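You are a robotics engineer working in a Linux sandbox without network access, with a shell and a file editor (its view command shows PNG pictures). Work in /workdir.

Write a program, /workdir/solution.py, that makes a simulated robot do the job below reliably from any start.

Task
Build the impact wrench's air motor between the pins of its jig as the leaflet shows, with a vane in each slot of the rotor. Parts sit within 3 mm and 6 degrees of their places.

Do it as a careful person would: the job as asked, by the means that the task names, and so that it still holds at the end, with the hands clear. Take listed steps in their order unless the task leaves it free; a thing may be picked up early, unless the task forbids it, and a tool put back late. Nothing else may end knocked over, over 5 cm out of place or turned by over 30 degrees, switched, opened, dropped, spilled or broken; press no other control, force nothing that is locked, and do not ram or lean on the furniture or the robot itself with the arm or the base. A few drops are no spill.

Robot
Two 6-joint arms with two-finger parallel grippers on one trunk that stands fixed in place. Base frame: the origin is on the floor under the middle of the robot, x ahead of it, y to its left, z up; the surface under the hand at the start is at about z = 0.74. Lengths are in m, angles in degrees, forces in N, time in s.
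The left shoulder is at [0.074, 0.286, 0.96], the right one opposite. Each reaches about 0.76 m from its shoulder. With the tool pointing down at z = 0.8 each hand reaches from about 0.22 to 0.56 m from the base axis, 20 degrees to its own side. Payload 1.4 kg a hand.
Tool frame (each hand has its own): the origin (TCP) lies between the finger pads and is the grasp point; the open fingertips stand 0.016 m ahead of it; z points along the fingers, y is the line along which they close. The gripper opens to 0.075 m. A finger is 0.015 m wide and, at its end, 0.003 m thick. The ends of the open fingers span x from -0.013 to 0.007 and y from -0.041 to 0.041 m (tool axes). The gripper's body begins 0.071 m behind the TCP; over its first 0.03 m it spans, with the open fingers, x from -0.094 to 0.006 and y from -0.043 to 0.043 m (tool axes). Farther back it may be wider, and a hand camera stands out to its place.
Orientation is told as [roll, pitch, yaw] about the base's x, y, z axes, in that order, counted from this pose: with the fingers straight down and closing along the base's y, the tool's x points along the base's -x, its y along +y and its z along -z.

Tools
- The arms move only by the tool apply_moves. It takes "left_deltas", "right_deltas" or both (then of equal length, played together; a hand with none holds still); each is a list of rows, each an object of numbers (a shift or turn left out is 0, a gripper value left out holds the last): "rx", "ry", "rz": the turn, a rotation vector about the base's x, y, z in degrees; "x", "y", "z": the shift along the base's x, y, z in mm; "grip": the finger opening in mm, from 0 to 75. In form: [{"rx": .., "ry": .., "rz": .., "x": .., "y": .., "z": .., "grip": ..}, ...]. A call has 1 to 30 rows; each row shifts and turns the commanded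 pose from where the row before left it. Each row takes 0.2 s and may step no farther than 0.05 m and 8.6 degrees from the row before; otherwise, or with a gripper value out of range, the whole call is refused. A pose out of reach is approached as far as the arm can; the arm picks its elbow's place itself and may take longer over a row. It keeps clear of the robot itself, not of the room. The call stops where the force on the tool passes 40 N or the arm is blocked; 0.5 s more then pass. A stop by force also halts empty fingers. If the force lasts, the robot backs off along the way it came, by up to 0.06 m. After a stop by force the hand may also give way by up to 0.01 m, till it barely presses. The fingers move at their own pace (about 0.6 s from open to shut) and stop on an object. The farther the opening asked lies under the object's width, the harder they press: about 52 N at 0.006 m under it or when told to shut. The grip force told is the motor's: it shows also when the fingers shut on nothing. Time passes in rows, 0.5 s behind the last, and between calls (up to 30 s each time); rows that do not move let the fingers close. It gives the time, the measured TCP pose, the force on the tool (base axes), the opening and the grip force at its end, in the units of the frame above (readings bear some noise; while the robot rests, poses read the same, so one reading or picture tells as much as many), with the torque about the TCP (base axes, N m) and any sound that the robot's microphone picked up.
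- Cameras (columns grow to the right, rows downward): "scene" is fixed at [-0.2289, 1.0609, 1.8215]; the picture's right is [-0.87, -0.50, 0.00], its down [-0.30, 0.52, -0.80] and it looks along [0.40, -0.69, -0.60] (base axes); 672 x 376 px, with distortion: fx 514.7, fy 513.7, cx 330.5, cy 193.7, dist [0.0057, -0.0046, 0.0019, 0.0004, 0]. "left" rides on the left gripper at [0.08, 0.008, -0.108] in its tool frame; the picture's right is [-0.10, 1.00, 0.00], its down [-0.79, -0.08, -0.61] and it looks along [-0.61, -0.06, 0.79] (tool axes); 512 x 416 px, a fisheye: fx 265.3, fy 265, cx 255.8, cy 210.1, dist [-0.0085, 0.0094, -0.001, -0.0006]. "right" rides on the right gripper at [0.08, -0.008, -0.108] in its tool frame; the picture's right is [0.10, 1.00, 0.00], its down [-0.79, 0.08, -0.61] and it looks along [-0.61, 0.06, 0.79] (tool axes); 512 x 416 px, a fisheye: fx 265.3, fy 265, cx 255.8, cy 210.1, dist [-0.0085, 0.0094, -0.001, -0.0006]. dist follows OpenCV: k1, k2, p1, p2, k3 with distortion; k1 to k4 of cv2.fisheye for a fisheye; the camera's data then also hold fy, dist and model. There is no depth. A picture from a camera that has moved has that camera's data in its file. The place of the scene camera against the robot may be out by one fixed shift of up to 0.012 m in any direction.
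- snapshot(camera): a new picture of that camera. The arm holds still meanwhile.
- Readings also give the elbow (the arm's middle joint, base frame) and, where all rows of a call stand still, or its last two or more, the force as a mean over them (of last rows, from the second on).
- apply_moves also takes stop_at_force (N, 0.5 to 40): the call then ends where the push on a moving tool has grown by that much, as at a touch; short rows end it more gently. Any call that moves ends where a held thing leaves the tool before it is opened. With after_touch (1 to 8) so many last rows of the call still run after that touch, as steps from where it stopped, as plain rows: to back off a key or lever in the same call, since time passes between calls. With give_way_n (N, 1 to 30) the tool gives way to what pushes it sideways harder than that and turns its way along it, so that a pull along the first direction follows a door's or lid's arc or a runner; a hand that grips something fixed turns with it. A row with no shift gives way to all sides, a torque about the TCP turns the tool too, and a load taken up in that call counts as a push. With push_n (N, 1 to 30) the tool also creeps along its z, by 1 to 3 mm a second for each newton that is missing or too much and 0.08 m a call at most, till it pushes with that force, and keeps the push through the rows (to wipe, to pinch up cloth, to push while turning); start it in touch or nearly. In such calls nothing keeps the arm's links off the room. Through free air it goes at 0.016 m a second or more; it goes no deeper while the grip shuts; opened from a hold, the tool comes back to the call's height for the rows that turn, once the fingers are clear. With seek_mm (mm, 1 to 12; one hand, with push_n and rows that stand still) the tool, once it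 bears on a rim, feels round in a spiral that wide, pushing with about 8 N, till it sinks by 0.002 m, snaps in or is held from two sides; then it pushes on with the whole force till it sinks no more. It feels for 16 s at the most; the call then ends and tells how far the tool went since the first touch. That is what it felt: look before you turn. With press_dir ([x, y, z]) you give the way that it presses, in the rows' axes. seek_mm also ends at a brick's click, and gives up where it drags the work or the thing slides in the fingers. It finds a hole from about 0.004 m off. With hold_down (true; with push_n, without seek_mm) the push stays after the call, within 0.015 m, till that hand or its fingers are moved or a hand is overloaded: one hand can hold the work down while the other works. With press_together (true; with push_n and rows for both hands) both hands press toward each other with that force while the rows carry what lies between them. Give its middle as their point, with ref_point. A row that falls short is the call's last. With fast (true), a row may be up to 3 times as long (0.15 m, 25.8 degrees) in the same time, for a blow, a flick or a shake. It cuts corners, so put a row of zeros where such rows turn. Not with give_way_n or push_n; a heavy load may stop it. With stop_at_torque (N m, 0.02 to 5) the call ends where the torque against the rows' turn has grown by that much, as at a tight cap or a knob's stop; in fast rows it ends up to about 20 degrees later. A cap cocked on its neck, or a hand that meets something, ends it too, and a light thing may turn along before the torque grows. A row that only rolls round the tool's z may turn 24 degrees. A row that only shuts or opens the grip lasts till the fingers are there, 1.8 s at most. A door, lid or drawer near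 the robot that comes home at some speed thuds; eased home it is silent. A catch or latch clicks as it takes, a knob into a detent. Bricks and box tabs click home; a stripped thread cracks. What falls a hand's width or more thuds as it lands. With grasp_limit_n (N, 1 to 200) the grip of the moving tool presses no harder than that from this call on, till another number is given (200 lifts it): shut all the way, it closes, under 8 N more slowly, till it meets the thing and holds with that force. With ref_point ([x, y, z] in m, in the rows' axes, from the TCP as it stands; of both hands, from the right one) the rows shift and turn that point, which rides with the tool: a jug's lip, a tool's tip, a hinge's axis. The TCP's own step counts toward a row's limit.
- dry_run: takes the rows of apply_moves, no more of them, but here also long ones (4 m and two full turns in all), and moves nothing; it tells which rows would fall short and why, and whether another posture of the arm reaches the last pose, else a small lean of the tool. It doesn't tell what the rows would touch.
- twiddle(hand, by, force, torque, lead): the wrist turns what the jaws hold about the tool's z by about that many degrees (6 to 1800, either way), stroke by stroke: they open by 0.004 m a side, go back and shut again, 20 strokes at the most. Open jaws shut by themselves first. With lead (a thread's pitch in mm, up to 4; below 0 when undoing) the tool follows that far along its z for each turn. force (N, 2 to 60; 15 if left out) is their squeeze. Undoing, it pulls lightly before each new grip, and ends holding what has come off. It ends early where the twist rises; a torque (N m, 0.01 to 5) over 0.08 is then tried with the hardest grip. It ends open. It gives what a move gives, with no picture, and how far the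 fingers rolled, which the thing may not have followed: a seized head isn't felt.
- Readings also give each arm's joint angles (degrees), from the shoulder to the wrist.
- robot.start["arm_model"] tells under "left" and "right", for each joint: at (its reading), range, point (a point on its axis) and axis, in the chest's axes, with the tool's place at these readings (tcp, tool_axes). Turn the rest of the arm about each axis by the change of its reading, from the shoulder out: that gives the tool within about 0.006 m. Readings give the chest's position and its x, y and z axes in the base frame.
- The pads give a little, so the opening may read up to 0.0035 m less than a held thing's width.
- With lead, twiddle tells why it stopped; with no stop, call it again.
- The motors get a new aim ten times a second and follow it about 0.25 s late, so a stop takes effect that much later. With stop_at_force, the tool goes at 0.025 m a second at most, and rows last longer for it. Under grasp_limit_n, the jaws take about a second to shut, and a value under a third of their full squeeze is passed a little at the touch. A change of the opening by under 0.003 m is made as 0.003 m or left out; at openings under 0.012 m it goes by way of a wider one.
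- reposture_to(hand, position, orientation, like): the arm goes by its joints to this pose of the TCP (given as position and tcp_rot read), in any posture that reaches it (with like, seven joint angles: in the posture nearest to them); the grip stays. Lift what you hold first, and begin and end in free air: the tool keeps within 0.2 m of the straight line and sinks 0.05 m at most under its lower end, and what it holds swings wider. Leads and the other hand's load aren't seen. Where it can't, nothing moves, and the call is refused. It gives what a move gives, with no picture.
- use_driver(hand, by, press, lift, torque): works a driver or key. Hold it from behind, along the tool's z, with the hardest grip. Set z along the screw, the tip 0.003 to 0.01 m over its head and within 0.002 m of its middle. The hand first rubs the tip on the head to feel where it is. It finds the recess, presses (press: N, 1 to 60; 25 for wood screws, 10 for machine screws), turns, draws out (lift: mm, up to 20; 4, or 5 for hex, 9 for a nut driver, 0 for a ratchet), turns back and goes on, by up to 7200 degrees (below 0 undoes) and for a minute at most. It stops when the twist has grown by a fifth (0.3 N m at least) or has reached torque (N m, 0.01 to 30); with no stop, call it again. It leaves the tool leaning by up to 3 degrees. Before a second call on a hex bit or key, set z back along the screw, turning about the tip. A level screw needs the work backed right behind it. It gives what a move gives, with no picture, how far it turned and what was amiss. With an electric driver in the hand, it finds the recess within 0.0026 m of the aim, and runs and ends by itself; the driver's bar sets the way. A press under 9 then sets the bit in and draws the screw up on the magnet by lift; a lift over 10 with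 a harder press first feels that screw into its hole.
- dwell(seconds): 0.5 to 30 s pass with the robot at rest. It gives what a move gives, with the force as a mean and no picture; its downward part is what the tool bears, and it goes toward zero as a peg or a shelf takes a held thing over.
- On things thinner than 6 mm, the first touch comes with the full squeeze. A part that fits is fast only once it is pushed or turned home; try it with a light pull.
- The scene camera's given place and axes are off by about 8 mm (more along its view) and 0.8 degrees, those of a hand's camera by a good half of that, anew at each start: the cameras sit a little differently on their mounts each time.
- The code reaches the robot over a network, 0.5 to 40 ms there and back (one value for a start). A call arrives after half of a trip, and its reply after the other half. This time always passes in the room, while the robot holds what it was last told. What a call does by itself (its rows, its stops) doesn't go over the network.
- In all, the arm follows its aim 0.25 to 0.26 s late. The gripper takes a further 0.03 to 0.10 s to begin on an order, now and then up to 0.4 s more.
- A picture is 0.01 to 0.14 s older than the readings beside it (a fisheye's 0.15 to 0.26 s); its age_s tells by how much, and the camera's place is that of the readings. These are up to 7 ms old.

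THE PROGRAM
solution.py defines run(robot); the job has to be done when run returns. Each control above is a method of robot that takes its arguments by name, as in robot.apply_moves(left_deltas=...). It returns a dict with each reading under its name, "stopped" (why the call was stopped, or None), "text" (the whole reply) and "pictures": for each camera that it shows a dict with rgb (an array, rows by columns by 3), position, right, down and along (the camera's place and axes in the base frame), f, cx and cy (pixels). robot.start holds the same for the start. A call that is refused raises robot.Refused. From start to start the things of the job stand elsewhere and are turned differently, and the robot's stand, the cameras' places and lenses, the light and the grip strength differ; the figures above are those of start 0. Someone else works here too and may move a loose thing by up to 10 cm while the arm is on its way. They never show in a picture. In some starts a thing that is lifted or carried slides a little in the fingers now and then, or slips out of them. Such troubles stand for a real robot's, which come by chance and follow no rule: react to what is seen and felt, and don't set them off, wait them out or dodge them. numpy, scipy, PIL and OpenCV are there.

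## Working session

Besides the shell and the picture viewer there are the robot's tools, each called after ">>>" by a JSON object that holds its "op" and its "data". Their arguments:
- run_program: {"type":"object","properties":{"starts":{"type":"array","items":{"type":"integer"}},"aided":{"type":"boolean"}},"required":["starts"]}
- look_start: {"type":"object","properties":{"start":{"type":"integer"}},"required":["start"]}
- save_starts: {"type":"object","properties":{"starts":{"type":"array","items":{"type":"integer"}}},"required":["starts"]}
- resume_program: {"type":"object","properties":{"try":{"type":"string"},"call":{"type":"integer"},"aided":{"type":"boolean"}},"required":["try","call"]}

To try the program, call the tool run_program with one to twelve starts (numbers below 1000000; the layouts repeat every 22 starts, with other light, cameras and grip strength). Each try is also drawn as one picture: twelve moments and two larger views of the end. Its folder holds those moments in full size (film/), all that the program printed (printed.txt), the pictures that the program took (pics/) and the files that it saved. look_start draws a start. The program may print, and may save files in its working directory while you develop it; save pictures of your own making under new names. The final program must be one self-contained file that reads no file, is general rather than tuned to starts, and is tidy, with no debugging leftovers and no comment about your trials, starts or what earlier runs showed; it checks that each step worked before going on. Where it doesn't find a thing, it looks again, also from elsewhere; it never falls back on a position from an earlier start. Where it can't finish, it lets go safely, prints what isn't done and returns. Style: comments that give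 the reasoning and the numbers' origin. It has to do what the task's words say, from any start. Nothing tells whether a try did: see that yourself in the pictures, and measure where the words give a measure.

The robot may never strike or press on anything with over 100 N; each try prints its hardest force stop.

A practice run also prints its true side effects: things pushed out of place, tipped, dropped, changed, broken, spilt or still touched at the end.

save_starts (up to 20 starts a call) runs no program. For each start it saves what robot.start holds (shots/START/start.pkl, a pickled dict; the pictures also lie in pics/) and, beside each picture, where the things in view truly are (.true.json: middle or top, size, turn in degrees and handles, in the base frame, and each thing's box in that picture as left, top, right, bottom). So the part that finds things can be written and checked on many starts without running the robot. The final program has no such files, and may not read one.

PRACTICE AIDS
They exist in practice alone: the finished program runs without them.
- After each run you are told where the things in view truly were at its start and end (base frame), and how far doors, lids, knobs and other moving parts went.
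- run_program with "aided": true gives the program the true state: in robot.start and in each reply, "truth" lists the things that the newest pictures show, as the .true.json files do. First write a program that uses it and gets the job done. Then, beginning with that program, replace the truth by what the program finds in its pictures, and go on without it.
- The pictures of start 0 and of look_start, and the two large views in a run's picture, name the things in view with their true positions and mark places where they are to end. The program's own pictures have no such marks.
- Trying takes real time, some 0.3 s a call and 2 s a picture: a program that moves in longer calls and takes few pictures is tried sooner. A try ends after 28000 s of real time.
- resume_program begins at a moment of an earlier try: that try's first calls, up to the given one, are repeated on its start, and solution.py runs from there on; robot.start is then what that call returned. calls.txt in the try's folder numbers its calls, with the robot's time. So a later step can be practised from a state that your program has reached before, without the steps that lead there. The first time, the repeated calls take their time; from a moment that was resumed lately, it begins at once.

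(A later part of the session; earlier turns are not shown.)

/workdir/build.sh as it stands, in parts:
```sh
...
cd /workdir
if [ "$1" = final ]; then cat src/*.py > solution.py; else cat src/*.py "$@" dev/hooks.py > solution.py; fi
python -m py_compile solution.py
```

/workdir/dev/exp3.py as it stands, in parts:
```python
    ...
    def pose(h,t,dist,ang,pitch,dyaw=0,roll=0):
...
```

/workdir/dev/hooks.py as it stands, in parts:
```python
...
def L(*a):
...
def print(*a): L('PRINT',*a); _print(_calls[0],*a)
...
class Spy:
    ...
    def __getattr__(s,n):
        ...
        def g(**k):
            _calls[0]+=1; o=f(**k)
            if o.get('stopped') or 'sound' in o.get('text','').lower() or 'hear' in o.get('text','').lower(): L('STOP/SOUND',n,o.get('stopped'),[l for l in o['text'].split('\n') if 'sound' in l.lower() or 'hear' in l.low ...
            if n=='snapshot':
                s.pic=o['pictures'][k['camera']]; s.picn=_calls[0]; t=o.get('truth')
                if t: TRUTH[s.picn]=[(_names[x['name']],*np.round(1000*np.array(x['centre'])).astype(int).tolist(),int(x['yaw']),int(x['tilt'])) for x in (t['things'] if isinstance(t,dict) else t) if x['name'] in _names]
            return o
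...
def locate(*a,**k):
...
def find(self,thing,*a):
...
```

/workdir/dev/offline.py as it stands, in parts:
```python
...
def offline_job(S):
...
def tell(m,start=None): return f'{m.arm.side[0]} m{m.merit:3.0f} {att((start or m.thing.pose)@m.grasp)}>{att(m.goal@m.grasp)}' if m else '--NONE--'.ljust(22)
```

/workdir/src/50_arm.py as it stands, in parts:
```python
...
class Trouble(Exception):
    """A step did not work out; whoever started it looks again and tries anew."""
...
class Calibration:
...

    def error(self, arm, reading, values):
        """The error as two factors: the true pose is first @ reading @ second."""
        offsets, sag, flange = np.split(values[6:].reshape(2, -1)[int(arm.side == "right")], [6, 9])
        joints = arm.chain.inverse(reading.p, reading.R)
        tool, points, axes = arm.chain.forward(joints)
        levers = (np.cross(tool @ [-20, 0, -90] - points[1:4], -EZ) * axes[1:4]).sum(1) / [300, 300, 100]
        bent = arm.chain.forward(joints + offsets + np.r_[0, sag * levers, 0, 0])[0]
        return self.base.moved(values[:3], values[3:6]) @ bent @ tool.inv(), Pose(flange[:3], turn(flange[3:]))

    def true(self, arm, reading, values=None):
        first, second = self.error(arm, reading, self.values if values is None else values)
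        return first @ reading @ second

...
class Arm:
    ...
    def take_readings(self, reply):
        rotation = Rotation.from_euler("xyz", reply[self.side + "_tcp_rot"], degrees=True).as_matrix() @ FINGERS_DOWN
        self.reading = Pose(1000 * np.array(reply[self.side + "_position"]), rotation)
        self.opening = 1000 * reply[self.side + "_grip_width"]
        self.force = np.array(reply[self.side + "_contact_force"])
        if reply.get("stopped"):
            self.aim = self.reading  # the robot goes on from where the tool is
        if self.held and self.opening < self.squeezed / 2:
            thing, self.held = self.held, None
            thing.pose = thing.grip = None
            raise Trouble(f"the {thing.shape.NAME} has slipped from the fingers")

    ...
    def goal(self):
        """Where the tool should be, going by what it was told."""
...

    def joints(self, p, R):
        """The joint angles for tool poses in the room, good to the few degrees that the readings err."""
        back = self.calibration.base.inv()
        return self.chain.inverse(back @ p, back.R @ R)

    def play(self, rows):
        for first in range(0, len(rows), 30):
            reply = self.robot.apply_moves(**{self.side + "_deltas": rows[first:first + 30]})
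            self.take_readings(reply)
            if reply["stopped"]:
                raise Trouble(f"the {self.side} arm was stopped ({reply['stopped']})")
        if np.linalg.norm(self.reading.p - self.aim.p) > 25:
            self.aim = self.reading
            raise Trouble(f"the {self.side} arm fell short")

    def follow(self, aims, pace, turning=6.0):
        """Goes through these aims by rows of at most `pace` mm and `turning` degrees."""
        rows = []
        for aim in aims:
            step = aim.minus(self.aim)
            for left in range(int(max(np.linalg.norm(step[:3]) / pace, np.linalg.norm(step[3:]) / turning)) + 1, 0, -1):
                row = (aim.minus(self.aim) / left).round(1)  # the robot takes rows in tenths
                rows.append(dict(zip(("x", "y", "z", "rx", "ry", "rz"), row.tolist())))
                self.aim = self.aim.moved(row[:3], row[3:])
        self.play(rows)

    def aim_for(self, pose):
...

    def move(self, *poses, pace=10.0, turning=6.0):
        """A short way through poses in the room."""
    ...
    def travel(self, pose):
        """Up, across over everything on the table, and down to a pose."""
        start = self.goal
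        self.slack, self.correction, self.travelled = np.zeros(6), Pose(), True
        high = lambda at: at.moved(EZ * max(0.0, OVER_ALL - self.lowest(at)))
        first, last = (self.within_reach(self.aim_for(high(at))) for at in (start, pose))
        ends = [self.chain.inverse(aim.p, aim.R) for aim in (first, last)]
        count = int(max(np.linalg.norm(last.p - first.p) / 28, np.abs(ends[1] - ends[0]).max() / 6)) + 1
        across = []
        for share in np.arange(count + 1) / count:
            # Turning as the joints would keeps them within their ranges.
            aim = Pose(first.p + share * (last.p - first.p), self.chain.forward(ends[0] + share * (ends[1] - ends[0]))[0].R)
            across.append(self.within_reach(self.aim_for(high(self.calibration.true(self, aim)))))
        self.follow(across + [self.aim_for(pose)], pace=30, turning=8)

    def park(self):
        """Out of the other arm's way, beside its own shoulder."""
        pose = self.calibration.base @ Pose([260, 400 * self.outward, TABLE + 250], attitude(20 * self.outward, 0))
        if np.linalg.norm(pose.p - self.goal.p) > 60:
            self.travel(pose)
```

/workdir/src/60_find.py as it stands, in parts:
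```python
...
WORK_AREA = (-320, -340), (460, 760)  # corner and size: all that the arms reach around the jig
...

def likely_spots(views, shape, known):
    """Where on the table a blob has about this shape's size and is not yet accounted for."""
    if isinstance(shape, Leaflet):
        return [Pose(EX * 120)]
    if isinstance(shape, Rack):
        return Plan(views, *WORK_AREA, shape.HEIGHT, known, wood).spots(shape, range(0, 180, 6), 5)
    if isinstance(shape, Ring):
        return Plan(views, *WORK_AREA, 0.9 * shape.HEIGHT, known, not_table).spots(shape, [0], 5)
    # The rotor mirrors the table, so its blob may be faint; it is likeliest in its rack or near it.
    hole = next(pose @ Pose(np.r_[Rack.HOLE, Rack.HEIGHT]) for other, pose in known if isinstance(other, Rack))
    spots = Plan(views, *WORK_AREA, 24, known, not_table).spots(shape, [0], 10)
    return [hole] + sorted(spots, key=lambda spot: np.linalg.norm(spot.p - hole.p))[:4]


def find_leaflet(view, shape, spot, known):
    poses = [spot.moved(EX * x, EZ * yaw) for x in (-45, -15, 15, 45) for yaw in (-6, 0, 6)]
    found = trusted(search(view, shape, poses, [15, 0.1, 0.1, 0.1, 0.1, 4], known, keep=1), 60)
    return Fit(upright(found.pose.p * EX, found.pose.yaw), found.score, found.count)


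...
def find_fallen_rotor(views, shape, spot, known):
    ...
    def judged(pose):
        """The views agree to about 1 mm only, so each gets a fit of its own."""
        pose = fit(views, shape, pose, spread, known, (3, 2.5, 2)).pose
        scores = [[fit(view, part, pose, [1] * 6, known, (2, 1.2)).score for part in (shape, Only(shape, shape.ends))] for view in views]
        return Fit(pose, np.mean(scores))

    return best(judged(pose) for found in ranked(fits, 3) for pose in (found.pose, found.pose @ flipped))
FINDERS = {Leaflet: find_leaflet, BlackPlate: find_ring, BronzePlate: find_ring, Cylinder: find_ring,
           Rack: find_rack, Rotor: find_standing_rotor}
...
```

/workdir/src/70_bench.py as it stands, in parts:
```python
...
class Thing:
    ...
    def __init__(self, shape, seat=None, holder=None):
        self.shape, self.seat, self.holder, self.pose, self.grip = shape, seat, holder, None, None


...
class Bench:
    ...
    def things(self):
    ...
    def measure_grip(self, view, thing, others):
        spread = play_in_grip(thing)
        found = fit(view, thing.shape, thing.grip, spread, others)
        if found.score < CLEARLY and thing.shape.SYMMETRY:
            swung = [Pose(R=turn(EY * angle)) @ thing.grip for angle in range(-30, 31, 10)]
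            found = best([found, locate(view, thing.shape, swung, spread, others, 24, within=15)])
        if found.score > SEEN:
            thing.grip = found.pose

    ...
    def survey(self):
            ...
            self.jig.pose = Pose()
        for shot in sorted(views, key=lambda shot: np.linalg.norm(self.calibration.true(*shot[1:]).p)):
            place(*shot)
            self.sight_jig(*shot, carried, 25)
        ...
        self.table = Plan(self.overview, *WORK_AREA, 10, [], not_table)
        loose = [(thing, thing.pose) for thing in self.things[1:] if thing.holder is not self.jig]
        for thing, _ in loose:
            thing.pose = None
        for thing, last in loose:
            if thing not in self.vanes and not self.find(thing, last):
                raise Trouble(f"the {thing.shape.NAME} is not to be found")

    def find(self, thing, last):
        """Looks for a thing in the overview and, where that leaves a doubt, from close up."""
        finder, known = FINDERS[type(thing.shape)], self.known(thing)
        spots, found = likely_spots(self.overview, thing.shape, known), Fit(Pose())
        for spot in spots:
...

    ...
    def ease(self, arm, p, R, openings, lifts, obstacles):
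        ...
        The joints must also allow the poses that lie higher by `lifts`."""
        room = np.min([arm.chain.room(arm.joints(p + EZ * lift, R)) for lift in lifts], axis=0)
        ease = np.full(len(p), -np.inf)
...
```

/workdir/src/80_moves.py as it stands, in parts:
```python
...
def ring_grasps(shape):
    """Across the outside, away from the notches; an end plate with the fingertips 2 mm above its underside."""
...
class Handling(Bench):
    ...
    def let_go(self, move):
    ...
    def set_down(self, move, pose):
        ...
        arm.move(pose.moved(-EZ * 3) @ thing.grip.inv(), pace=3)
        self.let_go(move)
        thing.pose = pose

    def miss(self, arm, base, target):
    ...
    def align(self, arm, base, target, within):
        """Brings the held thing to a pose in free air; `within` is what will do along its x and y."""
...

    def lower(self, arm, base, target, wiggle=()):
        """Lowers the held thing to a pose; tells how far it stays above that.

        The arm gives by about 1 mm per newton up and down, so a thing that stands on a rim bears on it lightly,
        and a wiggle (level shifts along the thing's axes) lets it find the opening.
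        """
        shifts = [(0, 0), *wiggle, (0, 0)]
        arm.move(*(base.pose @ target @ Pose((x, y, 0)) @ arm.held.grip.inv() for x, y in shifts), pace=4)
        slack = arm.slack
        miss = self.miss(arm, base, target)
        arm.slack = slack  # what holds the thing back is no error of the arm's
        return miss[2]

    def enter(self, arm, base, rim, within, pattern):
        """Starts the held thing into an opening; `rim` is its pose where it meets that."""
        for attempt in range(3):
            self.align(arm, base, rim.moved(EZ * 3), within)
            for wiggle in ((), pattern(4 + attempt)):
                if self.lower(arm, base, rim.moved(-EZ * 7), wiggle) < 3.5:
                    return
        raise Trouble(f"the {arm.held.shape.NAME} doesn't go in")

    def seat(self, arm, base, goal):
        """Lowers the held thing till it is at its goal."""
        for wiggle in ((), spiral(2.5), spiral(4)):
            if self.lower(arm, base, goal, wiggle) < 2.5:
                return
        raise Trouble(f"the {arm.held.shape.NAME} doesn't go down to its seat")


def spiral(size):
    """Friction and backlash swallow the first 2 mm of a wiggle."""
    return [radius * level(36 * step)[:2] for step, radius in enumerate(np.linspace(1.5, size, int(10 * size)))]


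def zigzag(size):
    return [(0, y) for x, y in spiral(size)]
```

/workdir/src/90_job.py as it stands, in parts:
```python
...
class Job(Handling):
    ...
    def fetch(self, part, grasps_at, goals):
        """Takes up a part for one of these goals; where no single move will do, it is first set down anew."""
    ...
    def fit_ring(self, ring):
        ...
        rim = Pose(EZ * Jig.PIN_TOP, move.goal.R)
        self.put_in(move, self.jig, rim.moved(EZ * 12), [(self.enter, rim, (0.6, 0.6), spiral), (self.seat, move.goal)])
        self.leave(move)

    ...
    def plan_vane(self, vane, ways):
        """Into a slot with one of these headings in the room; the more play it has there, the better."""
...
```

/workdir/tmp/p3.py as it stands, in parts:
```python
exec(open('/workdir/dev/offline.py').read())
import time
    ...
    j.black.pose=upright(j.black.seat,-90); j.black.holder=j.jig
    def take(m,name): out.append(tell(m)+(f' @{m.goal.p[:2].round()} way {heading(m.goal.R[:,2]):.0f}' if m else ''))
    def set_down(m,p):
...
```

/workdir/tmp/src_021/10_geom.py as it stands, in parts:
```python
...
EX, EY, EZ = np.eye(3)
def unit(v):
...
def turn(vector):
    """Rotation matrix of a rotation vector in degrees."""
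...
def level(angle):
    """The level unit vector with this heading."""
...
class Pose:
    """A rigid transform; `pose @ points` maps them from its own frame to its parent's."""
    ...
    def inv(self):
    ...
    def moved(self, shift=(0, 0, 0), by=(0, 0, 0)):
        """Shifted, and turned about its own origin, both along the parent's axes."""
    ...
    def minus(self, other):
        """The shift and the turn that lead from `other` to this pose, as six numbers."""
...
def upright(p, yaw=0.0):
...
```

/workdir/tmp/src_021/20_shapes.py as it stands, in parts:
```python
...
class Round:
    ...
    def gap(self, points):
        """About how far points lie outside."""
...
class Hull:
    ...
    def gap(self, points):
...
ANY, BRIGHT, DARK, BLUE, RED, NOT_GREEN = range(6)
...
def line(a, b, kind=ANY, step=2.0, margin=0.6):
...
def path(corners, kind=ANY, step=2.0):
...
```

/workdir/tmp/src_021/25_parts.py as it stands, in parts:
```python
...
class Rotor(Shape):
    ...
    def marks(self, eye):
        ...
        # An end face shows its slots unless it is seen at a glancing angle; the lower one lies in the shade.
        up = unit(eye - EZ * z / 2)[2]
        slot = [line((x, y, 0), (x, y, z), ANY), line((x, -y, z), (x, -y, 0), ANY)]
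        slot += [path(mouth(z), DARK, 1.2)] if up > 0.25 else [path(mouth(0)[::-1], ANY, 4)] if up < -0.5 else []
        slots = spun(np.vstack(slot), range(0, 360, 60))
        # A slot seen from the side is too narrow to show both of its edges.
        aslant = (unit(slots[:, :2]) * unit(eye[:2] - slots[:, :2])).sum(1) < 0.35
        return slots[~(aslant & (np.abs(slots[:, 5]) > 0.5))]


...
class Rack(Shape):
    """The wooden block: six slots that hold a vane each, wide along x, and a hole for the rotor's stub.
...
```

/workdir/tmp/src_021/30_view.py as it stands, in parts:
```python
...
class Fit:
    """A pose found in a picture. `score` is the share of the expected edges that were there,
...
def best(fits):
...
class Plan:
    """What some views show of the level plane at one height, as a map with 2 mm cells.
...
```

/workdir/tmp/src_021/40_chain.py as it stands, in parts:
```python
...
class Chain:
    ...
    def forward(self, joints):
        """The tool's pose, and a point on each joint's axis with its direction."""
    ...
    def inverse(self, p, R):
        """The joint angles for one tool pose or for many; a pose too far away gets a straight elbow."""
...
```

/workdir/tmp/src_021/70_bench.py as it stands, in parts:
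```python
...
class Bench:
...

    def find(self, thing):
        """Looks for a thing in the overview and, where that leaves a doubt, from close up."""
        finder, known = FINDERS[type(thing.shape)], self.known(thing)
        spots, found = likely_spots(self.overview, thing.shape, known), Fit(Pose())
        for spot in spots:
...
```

```bash
cd /workdir && cat > dev/ed.py <<'E'
def sub(p,a,b):
    import glob
    p=glob.glob(f'/workdir/src/{p}*')[0] if '/' not in p else p
    s=open(p).read(); assert s.count(a)==1,(p,a,s.count(a)); open(p,'w').write(s.replace(a,b))
def cut(p,a,b,new):
    import glob
    p=glob.glob(f'/workdir/src/{p}*')[0] if '/' not in p else p
    s=open(p).read(); assert s.count(a)==1,(p,a,s.count(a)); i=s.index(a); j=s.index(b,i+len(a)) if b else len(s); open(p,'w').write(s[:i]+new+s[j:])
E
python - <<'E'
exec(open('dev/ed.py').read())
cut('50','    def error(self, arm, reading, values):','    def true(self','''    def parts(self, arm, values):
        """The base's pose, the arm's offsets and sags, and the hand's pose on its flange."""
        offsets, sag, flange = np.split(values[6:].reshape(2, -1)[int(arm.side == "right")], [6, 9])
        return self.base.moved(values[:3], values[3:6]), offsets, sag, Pose(flange[:3], turn(flange[3:]))

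    def error(self, arm, reading, values):
        """The error as two factors: the true pose is first @ reading @ second."""
        base, offsets, sag, flange = self.parts(arm, values)
        joints = arm.chain.inverse(reading.p, reading.R)
        tool, points, axes = arm.chain.forward(joints)
        levers = (np.cross(tool @ [-20, 0, -90] - points[1:4], -EZ) * axes[1:4]).sum(1) / [300, 300, 100]
        bent = arm.chain.forward(joints + offsets + np.r_[0, sag * levers, 0, 0])[0]
        return base @ bent @ tool.inv(), flange

    def joints(self, arm, p, R):
        """The joints' readings for many tool poses in the room, with the sag as it is over the jig."""
        base, offsets, sag, _ = self.parts(arm, self.values)
        return arm.chain.inverse(base.inv() @ p, base.R.T @ R) - offsets - np.r_[0, sag * [1.4, 0.8, 0.4], 0, 0]

''')
cut('50','    def joints(self, p, R):','    def play(self','')
sub('70','arm.joints(p + EZ * lift, R)','self.calibration.joints(arm, p + EZ * lift, R)')
cut('50','''        if np.linalg.norm(self.reading.p - self.aim.p) > 25:''','    def follow','\n')
sub('50','''        self.follow(across + [self.aim_for(pose)], pace=30, turning=8)
''','''        self.follow(across + [self.aim_for(pose)], pace=30, turning=8)
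        # In free air the tool trails its aim by 3 mm at most. More shows that a row fell short, and the robot went on from there.
        for most in (4, 4, 12):
            if np.abs(self.reading.minus(self.aim) * [1, 1, 1, 2, 2, 2]).max() < most:
                return
            self.aim = self.reading
            self.move(pose)
        raise Trouble(f"the {self.side} arm doesn't get to where it is to go")
''')
# glancing faces
cut('25','''        up = unit(eye - EZ * z / 2)[2]
''','''        slots = spun''','''        slot = [line((x, y, 0), (x, y, z), ANY), line((x, -y, z), (x, -y, 0), ANY)]
        if unit(eye - EZ * z)[2] > 0.2:
            slot.append(path(mouth(z), DARK, 1.2))
        elif unit(eye)[2] < -0.4:
            slot.append(path(mouth(0)[::-1], ANY, 4))
''')
# finding: hint and plausibility
cut('60','def likely_spots','def find_leaflet','''def likely_spots(views, shape, known, last):
    """Where on the table a blob has about this shape's size and is not yet accounted for. `last` is its last pose, if any."""
    if isinstance(shape, Leaflet):
        return [Pose(EX * 120)]
    if isinstance(shape, Rack):
        return Plan(views, *WORK_AREA, shape.HEIGHT, known, wood).spots(shape, range(0, 180, 6), 5)
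    if isinstance(shape, Ring):
        return Plan(views, *WORK_AREA, 0.9 * shape.HEIGHT, known, not_table).spots(shape, [0], 5)
    # The rotor mirrors the table, so its blob may be faint; it is likeliest in its rack, or near where it last was.
    hole = next(pose @ Pose(np.r_[Rack.HOLE, Rack.HEIGHT]) for other, pose in known if isinstance(other, Rack))
    spots = [spot for spot in Plan(views, *WORK_AREA, 24, known, not_table).spots(shape, [0], 14)
             if clearance(spot.p[None] + EZ * 18, known) > 4]
    return [hole] + sorted(spots, key=lambda spot: np.linalg.norm((spot.p - (last or hole).p)[:2]))[:4]


def clearance(points, known):
    return min(shape.gap(pose.inv() @ points).min() for shape, pose in known)


''')
sub('60','''        return Fit(pose, np.mean(scores))
''','''        points = pose @ shape.points
        return Fit(pose, np.mean(scores) * (clearance(points, known) > -8 and points[:, 2].min() > -8))
''')
sub('70','likely_spots(self.overview, thing.shape, known)','likely_spots(self.overview, thing.shape, known, last)')
sub('70','''        loose = [(thing, thing.pose) for thing in self.things[1:] if thing.holder is not self.jig]
        for thing, _ in loose:
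            thing.pose = None
        for thing, last in loose:
            if thing not in self.vanes and not self.find(thing, last):
''','''        loose = [thing for thing in self.things[2:] if thing.holder is not self.jig]
        for thing in loose:
            thing.lose()
        for thing in [self.leaflet] * (not self.leaflet.pose) + loose:
            if thing not in self.vanes and not self.find(thing):
''')
sub('70','''    def find(self, thing, last):
        """Looks for a thing in the overview and, where that leaves a doubt, from close up."""
        finder, known = FINDERS[type(thing.shape)], self.known(thing)
''','''    def find(self, thing):
        """Looks for a thing in the overview and, where that leaves a doubt, from close up."""
        finder, known, last = FINDERS[type(thing.shape)], self.known(thing), thing.last
''')
sub('70','''        self.shape, self.seat, self.holder, self.pose, self.grip = shape, seat, holder, None, None
''','''        self.shape, self.seat, self.holder = shape, seat, holder
        self.pose = self.grip = self.last = None

    def lose(self, where=None):
        """Its place is no longer known; the last one tells where to look first."""
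        self.last, self.pose, self.grip = where or self.pose or self.last, None, None
''')
sub('50','''            thing.pose = thing.grip = None
''','''            thing.lose(self.calibration.true(self, self.reading) @ thing.grip)
''')
sub('70','''            found = best([found, locate(view, thing.shape, swung, spread, others, 24, within=15)])
''','''            anew = locate(view, thing.shape, swung, spread, others, 24, within=15)
            found = anew if anew.score > found.score + 0.08 else found
''')
# wiggles
cut('80','    def lower(self','def spiral','''    def lower(self, arm, base, target, wiggle=()):
        """Lowers the held thing to a pose; tells how far it stays above that.

        The arm gives by about 1 mm per newton up and down, so a thing that stands on a rim bears on it lightly,
        and a wiggle (shifts along the thing's x and y, and turns about its z) lets it find the opening.
        """
        steps = [(0, 0, 0), *wiggle, (0, 0, 0)]
        arm.move(*(base.pose @ target @ upright((x, y, 0), yaw) @ arm.held.grip.inv() for x, y, yaw in steps), pace=4, turning=2)
        slack = arm.slack
        miss = self.miss(arm, base, target)
        arm.slack = slack  # what holds the thing back is no error of the arm's
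        if np.hypot(*miss[:2]) > 4.5:
            raise Trouble(f"the {arm.held.shape.NAME} has gone down beside its place")
        return miss[2]

    def enter(self, arm, base, rim, within, *patterns):
        """Starts the held thing into an opening; `rim` is its pose where it meets that."""
        for size in (4, 5, 6):
            self.align(arm, base, rim.moved(EZ * 3), within)
            for wiggle in [()] + [pattern(size) for pattern in patterns]:
                if self.lower(arm, base, rim.moved(-EZ * 7), wiggle) < 3.5:
                    return
        raise Trouble(f"the {arm.held.shape.NAME} doesn't go in")

    def seat(self, arm, base, goal):
        """Lowers the held thing till it is at its goal; each further try aims lower, and so presses harder."""
        for beyond, wiggle in ((0, ()), (3, ()), (3, spiral(2.5)), (6, spiral(4))):
            if self.lower(arm, base, goal.moved(-EZ * beyond), wiggle) < 2.5 + beyond:
                return
        raise Trouble(f"the {arm.held.shape.NAME} doesn't go down to its seat")


''')
cut('80','def spiral',None,'''def spiral(size):
    """Friction and backlash swallow the first 2 mm of a wiggle."""
    return [(*(radius * level(36 * step)[:2]), 0.6 * radius * np.sin(0.4 * step))
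            for step, radius in enumerate(np.linspace(1.5, size, int(10 * size)))]


def zigzag(size):
    return [(0, y, 0) for x, y, yaw in spiral(size)]


def twist(size):
    return [(0, 0, share * size) for share in (0.5, -0.5, 1, -1)]
''')
sub('90','(self.enter, rim, (0.6, 0.6), spiral)','(self.enter, rim, (0.6, 0.6), twist, spiral)')
sub('90','''        self.let_go(move)
        if not self.see_seated''','''        self.let_go(move)
        move.thing.pose = move.goal
        if not self.see_seated''')
sub('dev/hooks.py',"if o.get('stopped') or 'sound'","for l in o.get('text','').split('\\n'):\n                if 'short' in l or 'reach' in l: L('TEXT',l[:200])\n            if o.get('stopped') or 'sound'")
E
cat > tmp/p1.py <<'E'
exec(open('/workdir/dev/offline.py').read())
import time
F={7:((90,-147,22),62,-1),14:((65,-152,17),90,-3),17:((78,-153,19),79,-6),18:((43,-150,17),90,-33)}
for S in range(44+int(sys.argv[1]),66,2):
    j=offline_job(S); out=[]; t0=time.process_time(); lay=S%22
    def take(m,name): out.append(tell(m)+('' if not m or np.linalg.norm(m.goal.p[:2])<1 else f'@{m.goal.p[:2].round()}'))
    def set_down(m,p):
        if m: m.thing.pose=p
        else: raise Trouble('none')
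    j.take=take; j.set_down=set_down; j.look=lambda a:None; j.see=lambda *a:True
    if lay in F: mid,tilt,way=F[lay]; j.rotor.pose=Pose(mid,turn(EZ*way)@turn(EY*tilt)@turn(EZ*17))@Pose(-EZ*20)
    for part in j.stack:
        goals=[upright(part.seat,y) for y in (range(0,360,10) if part is j.rotor else range(-90,270,part.shape.SYMMETRY))]
        if part is j.bronze:
            ms=[j.plan_vane(j.vanes[k],range(0,360,30)) for k in (0,5)]; out.append('V '+tell(min(ms,key=lambda m:m.merit))); j.vanes=[]
        if not part.pose: out.append('nopose')
        else:
            try: j.fetch(part,shaft_grasps if part is j.rotor else lambda p:ring_grasps(part.shape),goals)
            except (Trouble,AttributeError) as e: out.append('FAIL')
        part.pose=upright(part.seat,-90); part.holder=j.jig
    import re
    print(lay,'%3.0f %3.0f'%tuple(j.base.inv().p[:2]),re.sub(' +',' ','|'.join(out)),flush=True)
E
(python tmp/p1.py 0 & python tmp/p1.py 1; wait) | sort -n
```

```text
0 491  -2 l m 55 6/20> -48/20|l m 59 9/20> -66/20|r m 58 -30/26> 0/25|V r m 68 89/25> 30/25|l m 50 60/20> -66/20
1 549  59 l m 54 -51/24> -42/25|l m 55 -97/39> 36/40|r m 53 22/40> 20/40|V l m 61 -80/34> -30/35|l m 50 25/25> -66/25
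2 500  56 l m 56 -81/15> -78/15|l m 60 -107/15> -66/15|l m 56 -41/30> -10/30|V l m 68 -91/25> 30/25|l m 51 -23/15> -60/15
3 493  15 l m 55 -56/21> -90/20|l m 59 -8/20> -78/20|r m 58 29/26> 10/25|V r m 68 79/26> 30/25|l m 50 57/20> -84/20
4 498   2 l m 55 58/19> -48/20|l m 57 57/36> -96/35|r m 58 27/26> 10/25|V r m 68 77/25> 30/25|l m 50 -39/20> -66/20
5 441  14 l m 56 -13/15> -78/15|l m 60 -96/15> 42/15|r m 60 36/15> 20/15|V l m 73 -104/15> 30/15|l m 51 -53/14> -90/15
6 562  53 l m 54 -69/25> -42/25|l m116 29/26> -61/25@[ 10. 228.]|l m 58 11/30> -60/30|l m 53 -27/41> 0/40|V l m 61 -87/34> -30/35|l m 50 68/25> -36/25
7 557  -4 l m 53 -70/30> -42/30|r m 57 -57/35> 54/35|r m104 -1/33> 74/ 5@[-138. -27.]|l m 46 74/-40> -17/50|V r m 61 90/36> 30/35|l m 45 52/36> -66/35
8 497  63 l m 56 44/14> -78/15|l m 59 -75/20> 42/20|l m 58 -30/25> 0/25|V l m 71 -90/20> 30/20|l m 51 77/15> -90/15
9 508   6 l m 55 -37/20> -48/20|l m 35 84/25> -90/25|r m 58 44/26> 20/25|V r m 65 88/26> 30/25|l m 50 -78/20> -54/20
10 489 -47 l m 54 12/25> -54/25|l m118 -112/15> -22/15@[-74. 258.]|l m 58 -106/25> -42/25|r m 59 20/21> 0/20|V r m 71 80/19> 30/20|l m 50 -97/25> -66/25
11 500  11 l m 55 5/19> -48/20|l m 59 9/20> -66/20|r m 58 50/26> 20/25|V r m 67 90/25> 30/25|l m 50 -60/21> -66/20
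12 487   9 l m 55 41/20> -90/20|l m 59 -27/20> -78/20|r m 58 25/26> 0/25|V r m 68 85/26> 30/25|l m 50 -75/20> -84/20
13 600 -39 l m 36 -19/49> -30/50|r m 56 48/40> 60/40|r m 53 -24/41> 0/40|V r m 60 -83/40> 30/40|l m 46 -27/46> -48/45
14 556   6 l m 53 -89/30> -42/30|l m 38 -87/50> 30/50|r m 94 -3/35> 72/35@[-72. 75.]|l m 43 72/-40> -17/50|V l m 61 -92/35> -30/35|l m 49 -25/31> -54/30
15 500  17 l m 55 -67/19> -48/20|l m 47 -113/34> 36/35|r m 58 11/26> 30/25|V r m 65 101/31> 30/30|l m 50 39/20> -66/20
16 501  63 l m 56 -49/15> -78/15|l m 59 -91/19> 42/20|l m 56 -65/29> -90/30|V l m 71 -95/19> -30/20|l m 51 -32/15> -90/15
17 499  44 l m 56 -92/14> -48/15|l m 60 53/15> -42/15|r m 97 -6/26> 54/15@[-172. 70.]|l m 40 54/-40> -17/50|V l m 68 -94/25> 30/25|l m 51 -23/15> -60/15
18 496   6 l m 55 -37/20> -48/20|l m 59 -86/20> -66/20|r m102 -33/20> 42/20@[-177. 141.]|l m 46 42/-40> -17/50|V r m 68 70/25> 30/25|l m 50 -74/20> -66/20
19 489   2 l m 55 59/20> -48/20|l m 59 -29/20> -72/20|r m 58 20/26> 0/25|V r m 68 80/25> 30/25|l m 50 83/20> -66/20
20 548  59 l m 54 -49/25> -42/25|l m 58 -130/25> -54/25|r m 53 -1/40> 20/40|V r m 60 99/41> 30/40|l m 50 -18/25> -54/25
21 550  57 l m 54 -86/25> -42/25|l m 58 -86/30> -42/30|l m 53 -28/41> 0/40|V l m 61 -88/34> -30/35|l m 50 -82/25> -54/25
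```

```bash
cd /workdir && cat build.sh && wc -l src/* dev/* && cat dev/hooks.py && cat src/90_job*
```

```text
#!/bin/bash
# build.sh [final | extra files]
cd /workdir
if [ "$1" = final ]; then cat src/*.py > solution.py; else cat src/*.py "$@" dev/hooks.py > solution.py; fi
python -m py_compile solution.py
    78 src/10_geom.py
   118 src/20_shapes.py
   235 src/25_parts.py
   297 src/30_view.py
    63 src/40_chain.py
   190 src/50_arm.py
   140 src/60_find.py
   257 src/70_bench.py
   228 src/80_moves.py
   211 src/90_job.py
    46 dev/bundle.py
    42 dev/common.py
    16 dev/data.py
     8 dev/ed.py
    24 dev/exp1.py
    35 dev/exp2.py
    30 dev/exp3.py
     6 dev/exp4.py
    26 dev/exp5.py
    13 dev/exp6.py
     9 dev/exp7.py
    24 dev/exp8.py
    29 dev/explib.py
   119 dev/hooks.py
    32 dev/kin.py
     3 dev/l.sh
     4 dev/lg.sh
    12 dev/offline.py
     9 dev/plot.py
    28 dev/show.py
     3 dev/stack.py
    29 dev/stat.py
    13 dev/tr.py
    16 dev/v.py
    18 dev/zoom.py
  2411 total

# ---- development hooks (not part of the final program)
import pickle, time, traceback, builtins, os, glob
np.set_printoptions(precision=1,suppress=True,linewidth=170)
_log=open('log.txt','w'); _n=[0]; _t0=time.process_time(); _calls=[0]
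def L(*a):
    builtins.print(f'[{_calls[0]}]',*a,file=_log,flush=True)
_print=print
def print(*a): L('PRINT',*a); _print(_calls[0],*a)
_names={'black end plate':'black','motor cylinder':'cyl','slotted rotor':'rotor','bronze end plate':'bronze','fibre vane':'vane','vane rack':'rack'}
TRUTH={}
class Spy:
    def __init__(s,r): s.r=r; s.start=r.start; s.Refused=r.Refused; s.truth=None
    def __getattr__(s,n):
        f=getattr(s.r,n)
        def g(**k):
            _calls[0]+=1; o=f(**k)
            for l in o.get('text','').split('\n'):
                if 'short' in l or 'reach' in l: L('TEXT',l[:200])
            if o.get('stopped') or 'sound' in o.get('text','').lower() or 'hear' in o.get('text','').lower(): L('STOP/SOUND',n,o.get('stopped'),[l for l in o['text'].split('\n') if 'sound' in l.lower() or 'hear' in l.lower()])
            if n=='snapshot':
                s.pic=o['pictures'][k['camera']]; s.picn=_calls[0]; t=o.get('truth')
                if t: TRUTH[s.picn]=[(_names[x['name']],*np.round(1000*np.array(x['centre'])).astype(int).tolist(),int(x['yaw']),int(x['tilt'])) for x in (t['things'] if isinstance(t,dict) else t) if x['name'] in _names]
            return o
        return g
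VIEWS={}
def P(p): return f'{p.p} y{p.yaw:.1f} t{p.tilt:.1f}' if p else 'None'
_look=Bench.look
def look(self,arm):
    v=_look(self,arm)
    v.n=self.robot.picn; VIEWS[v.n]=state(self,arm,v.tool); v.rec=VIEWS[v.n]
    L('look',arm.side,'A' if v.anchored else '-','tool',v.tool.p,'corr',v.tool.minus(self.calibration.true(arm,arm.reading)),'lag',arm.reading.minus(arm.aim)[:3],'open %.1f'%arm.opening,'F',arm.force,('held '+P(v.tool@arm.held.grip)) if arm.held else '')
    return v
def things_of(b): return [(type(t.shape).__name__,(t.pose.p,t.pose.R) if t.pose else None,(t.grip.p,t.grip.R) if t.grip else None) for t in b.things]
def state(b,arm,tool):
    return dict(pic=b.robot.pic,side=arm.side,tool=(tool.p,tool.R),mount=(arm.mount.p,arm.mount.R),opening=arm.opening,things=things_of(b))
Bench.look=look
def seeing(name):
    f=getattr(Bench,name)
    def see(self,view,thing,*a,**k):
        before=thing.pose; ok=f(self,view,thing,*a,**k)
        if thing is self.jig or name=='see' and thing.holder is self.jig: return ok
        if thing.holder is self.rack:
            if not ok: L('  see vane False')
            return ok
        L(' ',name,thing.shape.NAME,ok,'%.2f/%d'%(_last[0].score,_last[0].count),P(thing.pose if ok else _last[0].pose),'moved',thing.pose.minus(before) if before and ok else '')
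        if hasattr(view,'rec'): view.rec['things']=things_of(self)
        return ok
    setattr(Bench,name,see)
seeing('see'); seeing('see_seated')
_last=[None]; _locate=locate
def locate(*a,**k):
    _last[0]=_locate(*a,**k); return _last[0]
_find=Bench.find
def find(self,thing,*a):
    ok=_find(self,thing,*a); L('find',thing.shape.NAME,ok,P(thing.pose) if ok else '','cpu %.0f'%(time.process_time()-_t0))
    if thing is self.leaflet or not ok:
        for k,v in enumerate(self.overview): VIEWS[10000*self.surveys+k]=dict(pic=v.pic,side='',tool=(v.tool.p,v.tool.R),mount=((v.tool.inv()@v.pose).p,(v.tool.inv()@v.pose).R),opening=75,things=things_of(self))
    return ok
Bench.find=find
_vi=View.__init__
def vi(self,pic): _vi(self,pic); self.pic=pic
View.__init__=vi
_mg=Bench.measure_grip
def mg(self,view,thing,others):
    before=thing.grip; _mg(self,view,thing,others)
    f=fit(view,thing.shape,thing.grip,play_in_grip(thing),others,(1.2,)); L('  grip %.2f/%d'%(f.score,f.count),thing.grip.minus(before))
Bench.measure_grip=mg
_sf=shows_filled
def shows_filled(view,pose,known):
    r=_sf(view,pose,known); L('  slot %.0f'%pose.yaw,r); return r
_plan=Handling.plan
def plan(self,thing,*a,**k):
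    t=time.process_time(); m=_plan(self,thing,*a,**k)
    def att(T): z=T.R[:,2]; yaw=heading(np.cross(T.R[:,1],EZ)); return f'yaw {yaw:.0f} lean {np.degrees(np.arctan2(z@level(yaw),-z[2])):.0f}'
    if m: L('plan',thing.shape.NAME,m.arm.side,'merit %.0f'%m.merit,'pick',att(thing.pose@m.grasp),'set',att(m.goal@m.grasp),'goal',P(m.goal),'%.1fs'%(time.process_time()-t))
    else: L('plan',thing.shape.NAME,'none %.1fs'%(time.process_time()-t))
    return m
Handling.plan=plan
def traced(cls,name):
    f=getattr(cls,name)
    def g(self,*a,**k):
        L('>>',name,*[P(x) if isinstance(x,Pose) else x for x in a if isinstance(x,(Pose,int,float))])
        try: r=f(self,*a,**k)
        except Trouble as e: L('<< TROUBLE',name,e); raise
        if isinstance(r,float): L('<<',name,'%.1f'%r)
        return r
    setattr(cls,name,g)
for _m in ('align','lower','let_go','close_on','set_down','enter','seat'): traced(Handling,_m)
_miss=Handling.miss
def miss(self,*a):
    m=_miss(self,*a); L('  miss',m); return m
Handling.miss=miss
# checkpoints: tmp/resume.txt names one to go on from
class _Pk(pickle.Pickler):
    def persistent_id(s,o):
        if isinstance(o,type) and globals().get(o.__name__) is o and o.__module__==Pose.__module__: return o.__name__
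        if isinstance(o,Spy): return '@robot'
        if isinstance(o,View): return '@view'
class _Un(pickle.Unpickler):
    def persistent_load(s,i): return s.robot if i=='@robot' else None if i=='@view' else globals()[i]
_step=Job.step
def step(self):
    with open(f'ck{_calls[0]}.pkl','wb') as f: _Pk(f).dump(self.__dict__)
    L('STEP',self.missing()[:1],len(self.missing()),'doubt' if self.in_doubt else ''); _step(self)
Job.step=step
_ji=Job.__init__
def ji(self,robot):
    if robot.start['time_s']>0.5:
        f=open('/workdir/tmp/resume.txt').read().strip(); u=_Un(open(f,'rb')); u.robot=robot; self.__dict__.update(u.load()); _calls[0]=int(os.path.basename(f)[2:-4])
    else: _ji(self,robot)
Job.__init__=ji
_run=run
def run(robot):
    try: _run(Spy(robot))
    except BaseException:
        L(traceback.format_exc()); _print(traceback.format_exc()[-600:])
    finally:
        L('cpu %.0f'%(time.process_time()-_t0)); pickle.dump(VIEWS,open('views.pkl','wb')); pickle.dump(TRUTH,open('truth.pkl','wb'))


# ---------------------------------------------------------------- the job

LEAFLET_SLOT = 30.0  # the heading of a slot in the leaflet's pictures
VANE_DEPTH = 15.0  # deeper, the fingers would meet the rotor's shaft; the vane slides the rest of the way
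SLOTS = range(0, 360, 60)  # the slots' headings in the rotor's frame


def room_in_slot(way):
    """How much play a vane has between the hub and the cylinder's wall, in a slot with this heading."""
    return Cylinder.BORE + Cylinder.BORE_AT[1] * np.cos(np.radians(way)) - Rotor.SLOT_R - 2 * Vane.HALF_X


def in_slot(way, play, depth, flip=0):
    """A vane's pose in the rotor's frame, `play` mm off the hub."""
    return upright((Rotor.SLOT_R + Vane.HALF_X + play) * level(way) + EZ * (Rotor.HEIGHT - depth), way + flip)


class Job(Handling):
    def __init__(self, robot):
        super().__init__(robot)
        self.stack = [self.black, self.cylinder, self.rotor, self.bronze]  # in the leaflet's order
        self.empty = list(SLOTS)
        self.move = None  # the latest one
        self.in_doubt = True

    def missing(self):
        """What is left to do, in order."""
        names = [part.shape.NAME for part in self.stack if part.holder is not self.jig]
        return names[:-1] + ["vane"] * len(self.empty) + names[-1:]

    def step(self):
        if self.in_doubt:
            self.take_stock()
            return
        part = next(part for part in self.stack if part.holder is not self.jig)
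        if part is self.rotor:
            self.fit_rotor()
        elif part is not self.bronze:
            self.fit_ring(part)
        elif self.empty:
            self.fit_vane()
        elif abs(wrap(self.rotor.pose.yaw - LEAFLET_SLOT, 60)) > 3.5:
            self.turn_rotor(wrap(LEAFLET_SLOT - self.rotor.pose.yaw, 60))
        else:
            self.fit_ring(part)

    def take_stock(self):
        """Finds out afresh what is in the jig and where the rest is."""
        self.free_hands()
        if self.move:
            thing = self.move.thing
            if thing in self.stack:
                thing.holder, views = None, []
                while len(views) < 2 and not thing.holder:
                    views.append(self.inspect(np.zeros(3), views))
                    self.see_seated(views[-1], thing)
            if self.rotor.holder and not self.bronze.holder:
                self.check_slots(SLOTS, [])
        self.survey()
        self.vanes = [vane for vane in self.vanes if vane.pose]
        self.in_doubt = False

    def free_hands(self):
        """A rotor that was being turned stays in the jig; anything else goes to a free place on the table."""
        move = self.move
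        if move:
            self.picture(move.arm)
        if move and move.arm.held:
            if move.thing.holder:
                return self.let_go(move)
            spots = self.free_spots(35, move.thing.pose.p, 1)
            self.set_down(move, on_table(move.thing.shape, Pose(spots[0], move.thing.pose.R)))

    def take(self, move, name):
        if not move:
            raise Trouble(f"no hand can bring the {name} to its place")
        self.move = move
        self.pick(move)

    def fetch(self, part, grasps_at, goals):
        """Takes up a part for one of these goals; where no single move will do, it is first set down anew."""
        for _ in range(3):
            move = self.plan(part, grasps_at(part.pose), goals)
            if move:
                break
            lies = part.pose.tilt > 20
            flat = turn_onto(part.pose.R[:, 2], unit(part.pose.R[:, 2] * [1, 1, 0]) if lies else EZ) @ part.pose.R
            middle = EZ * part.shape.HEIGHT / 2
            spots = self.free_spots(42, -EX * 130, 10) if lies else [part.pose.p] + self.free_spots(42, part.pose.p, 2)
            stops = [on_table(part.shape, Pose(spot, turn(EZ * yaw) @ flat) @ Pose(-middle))
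                     for spot in spots for yaw in range(0, 360, 15 if lies else 45)]
            grasps = body_grasps(part.pose) if lies else grasps_at(part.pose)
            stopover = stops and self.plan_stopover(part, grasps, stops, grasps_at(stops[0]), goals)
            self.take(stopover, part.shape.NAME)
            self.set_down(stopover, stopover.goal)
            if not self.see(self.look(stopover.arm), part, 8):
                raise Trouble(f"the {part.shape.NAME} didn't stay where it was put")
        self.take(move, part.shape.NAME)
        return move

    def put_in(self, move, base, above, stages):
        """Carries the held thing to a pose above its place, and takes it through the stages of going in."""
        for tries_left in (2, 1, 0):
            try:
                self.travel(move.arm, base.pose @ above @ move.thing.grip.inv())
                self.look(move.arm)
                for stage, *arguments in stages:
                    stage(move.arm, base, *arguments)
                return
            except Trouble:
                if not (tries_left and move.arm.held):
                    raise

    def leave(self, move):
        self.let_go(move)
        move.thing.pose = move.goal
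        if not self.see_seated(self.look(move.arm), move.thing, 15):
            raise Trouble(f"the {move.thing.shape.NAME} is not to be seen at its place")

    def fit_ring(self, ring):
        # The leaflet has the cylinder's thick wall on the label's side.
        goals = [upright(ring.seat, yaw) for yaw in range(-90, 270, ring.shape.SYMMETRY)]
        move = self.fetch(ring, lambda pose: ring_grasps(ring.shape), goals)
        rim = Pose(EZ * Jig.PIN_TOP, move.goal.R)
        self.put_in(move, self.jig, rim.moved(EZ * 12), [(self.enter, rim, (0.6, 0.6), twist, spiral), (self.seat, move.goal)])
        self.leave(move)

    def fit_rotor(self):
        """Its body goes into the middle of the bore, then its stub into the black plate."""
        move = self.fetch(self.rotor, shaft_grasps, [upright(self.rotor.seat, yaw) for yaw in range(0, 360, 10)])
        rim = move.goal.moved(EX * Cylinder.BORE_AT[1] + EZ * Cylinder.HEIGHT)
        self.put_in(move, self.jig, rim.moved(EZ * 12),
                    [(self.enter, rim, (1, 1), spiral), (self.seat, rim.moved(-EZ * 20)),
                     (self.enter, move.goal.moved(EZ * Rotor.STUB), (0.5, 0.5), spiral), (self.seat, move.goal)])
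        self.leave(move)

    def turn_rotor(self, angle):
        rotor = self.rotor
        move = self.plan(rotor, shaft_grasps(rotor.pose), [rotor.pose.moved(by=EZ * angle)])
        if not move:
            raise Trouble("no hand can turn the rotor")
        self.move = move
        self.close_on(move)
        start = move.arm.goal @ rotor.grip
        move.arm.move(*(start.moved(by=EZ * step) @ rotor.grip.inv() for step in np.linspace(0, angle, 2 + int(abs(angle) / 4))))
        self.leave(move)

    def plan_vane(self, vane, ways):
        """Into a slot with one of these headings in the room; the more play it has there, the better."""
        goals = [Pose(self.rotor.pose.p) @ in_slot(way, 0.5, VANE_DEPTH, flip) for way in ways for flip in (0, 180)]
        worths = np.repeat([3 * min(room_in_slot(way), 5) - 0.05 * abs(wrap(way - LEAFLET_SLOT, 60)) for way in ways], 2)
        move = self.plan(vane, vane_grasps(), goals, worths)
        if not move:
            self.vanes.append(self.vanes.pop(0))
            raise Trouble("no hand can bring the vane to a slot")
        return move

    def fit_vane(self):
        """The bore leaves a vane room only away from the thick wall, so an empty slot is first turned there."""
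        if not self.vanes:
            raise Trouble("a vane is not to be found")
        rotor, vane = self.rotor, self.vanes[0]
        way = heading(self.plan_vane(vane, range(0, 360, 10)).goal.p - rotor.pose.p)
        slot = min(self.empty, key=lambda slot: abs(wrap(way - rotor.pose.yaw - slot)))
        if abs(wrap(way - rotor.pose.yaw - slot)) > 6:
            self.turn_rotor(wrap(way - rotor.pose.yaw - slot))
        way = rotor.pose.yaw + slot
        move = self.plan_vane(vane, [way])
        self.take(move, "vane")
        flip = 180 * round(wrap(move.goal.yaw - way) / 180)
        rim = in_slot(slot, room_in_slot(way) / 2, 0, flip)
        self.put_in(move, rotor, rim.moved(EZ * 25), [(self.enter, rim, (1, 0.3), zigzag), (self.seat, in_slot(slot, 0.5, VANE_DEPTH, flip))])
        self.let_go(move)
        self.vanes.remove(vane)
        self.check_slots([slot], [self.look(move.arm)])
        if slot in self.empty:
            raise Trouble("the vane is not to be seen in its slot")

    def check_slots(self, slots, views):
        """Notes which of these slots are empty. The shaft hides one of them from each side."""
        unseen, rotor = set(slots), self.rotor
        for k in range(4):
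            if k == len(views):
                views.append(self.inspect(rotor.seat, views))
            if not self.see(views[k], rotor):
                continue
            for slot in sorted(unseen):
                filled = shows_filled(views[k], rotor.pose @ upright((0, 0, 0), slot), self.known())
                if filled is not None:
                    unseen.remove(slot)
                    self.empty = [other for other in self.empty if other != slot] + [slot] * (not filled)
            if not unseen:
                return
        raise Trouble("the rotor's slots are not to be seen")


def run(robot):
    job, troubles = Job(robot), []
    while job.missing() and troubles.count(len(job.missing())) < 5:
        try:
            job.step()
        except Trouble as trouble:
            print(f"{trouble}; looking again")
            troubles.append(len(job.missing()))
            job.in_doubt = True
    job.free_hands()
    for arm in job.arms:
        arm.park()
    print("not done: " + ", ".join(job.missing()) if job.missing() else "the air motor is built")
```

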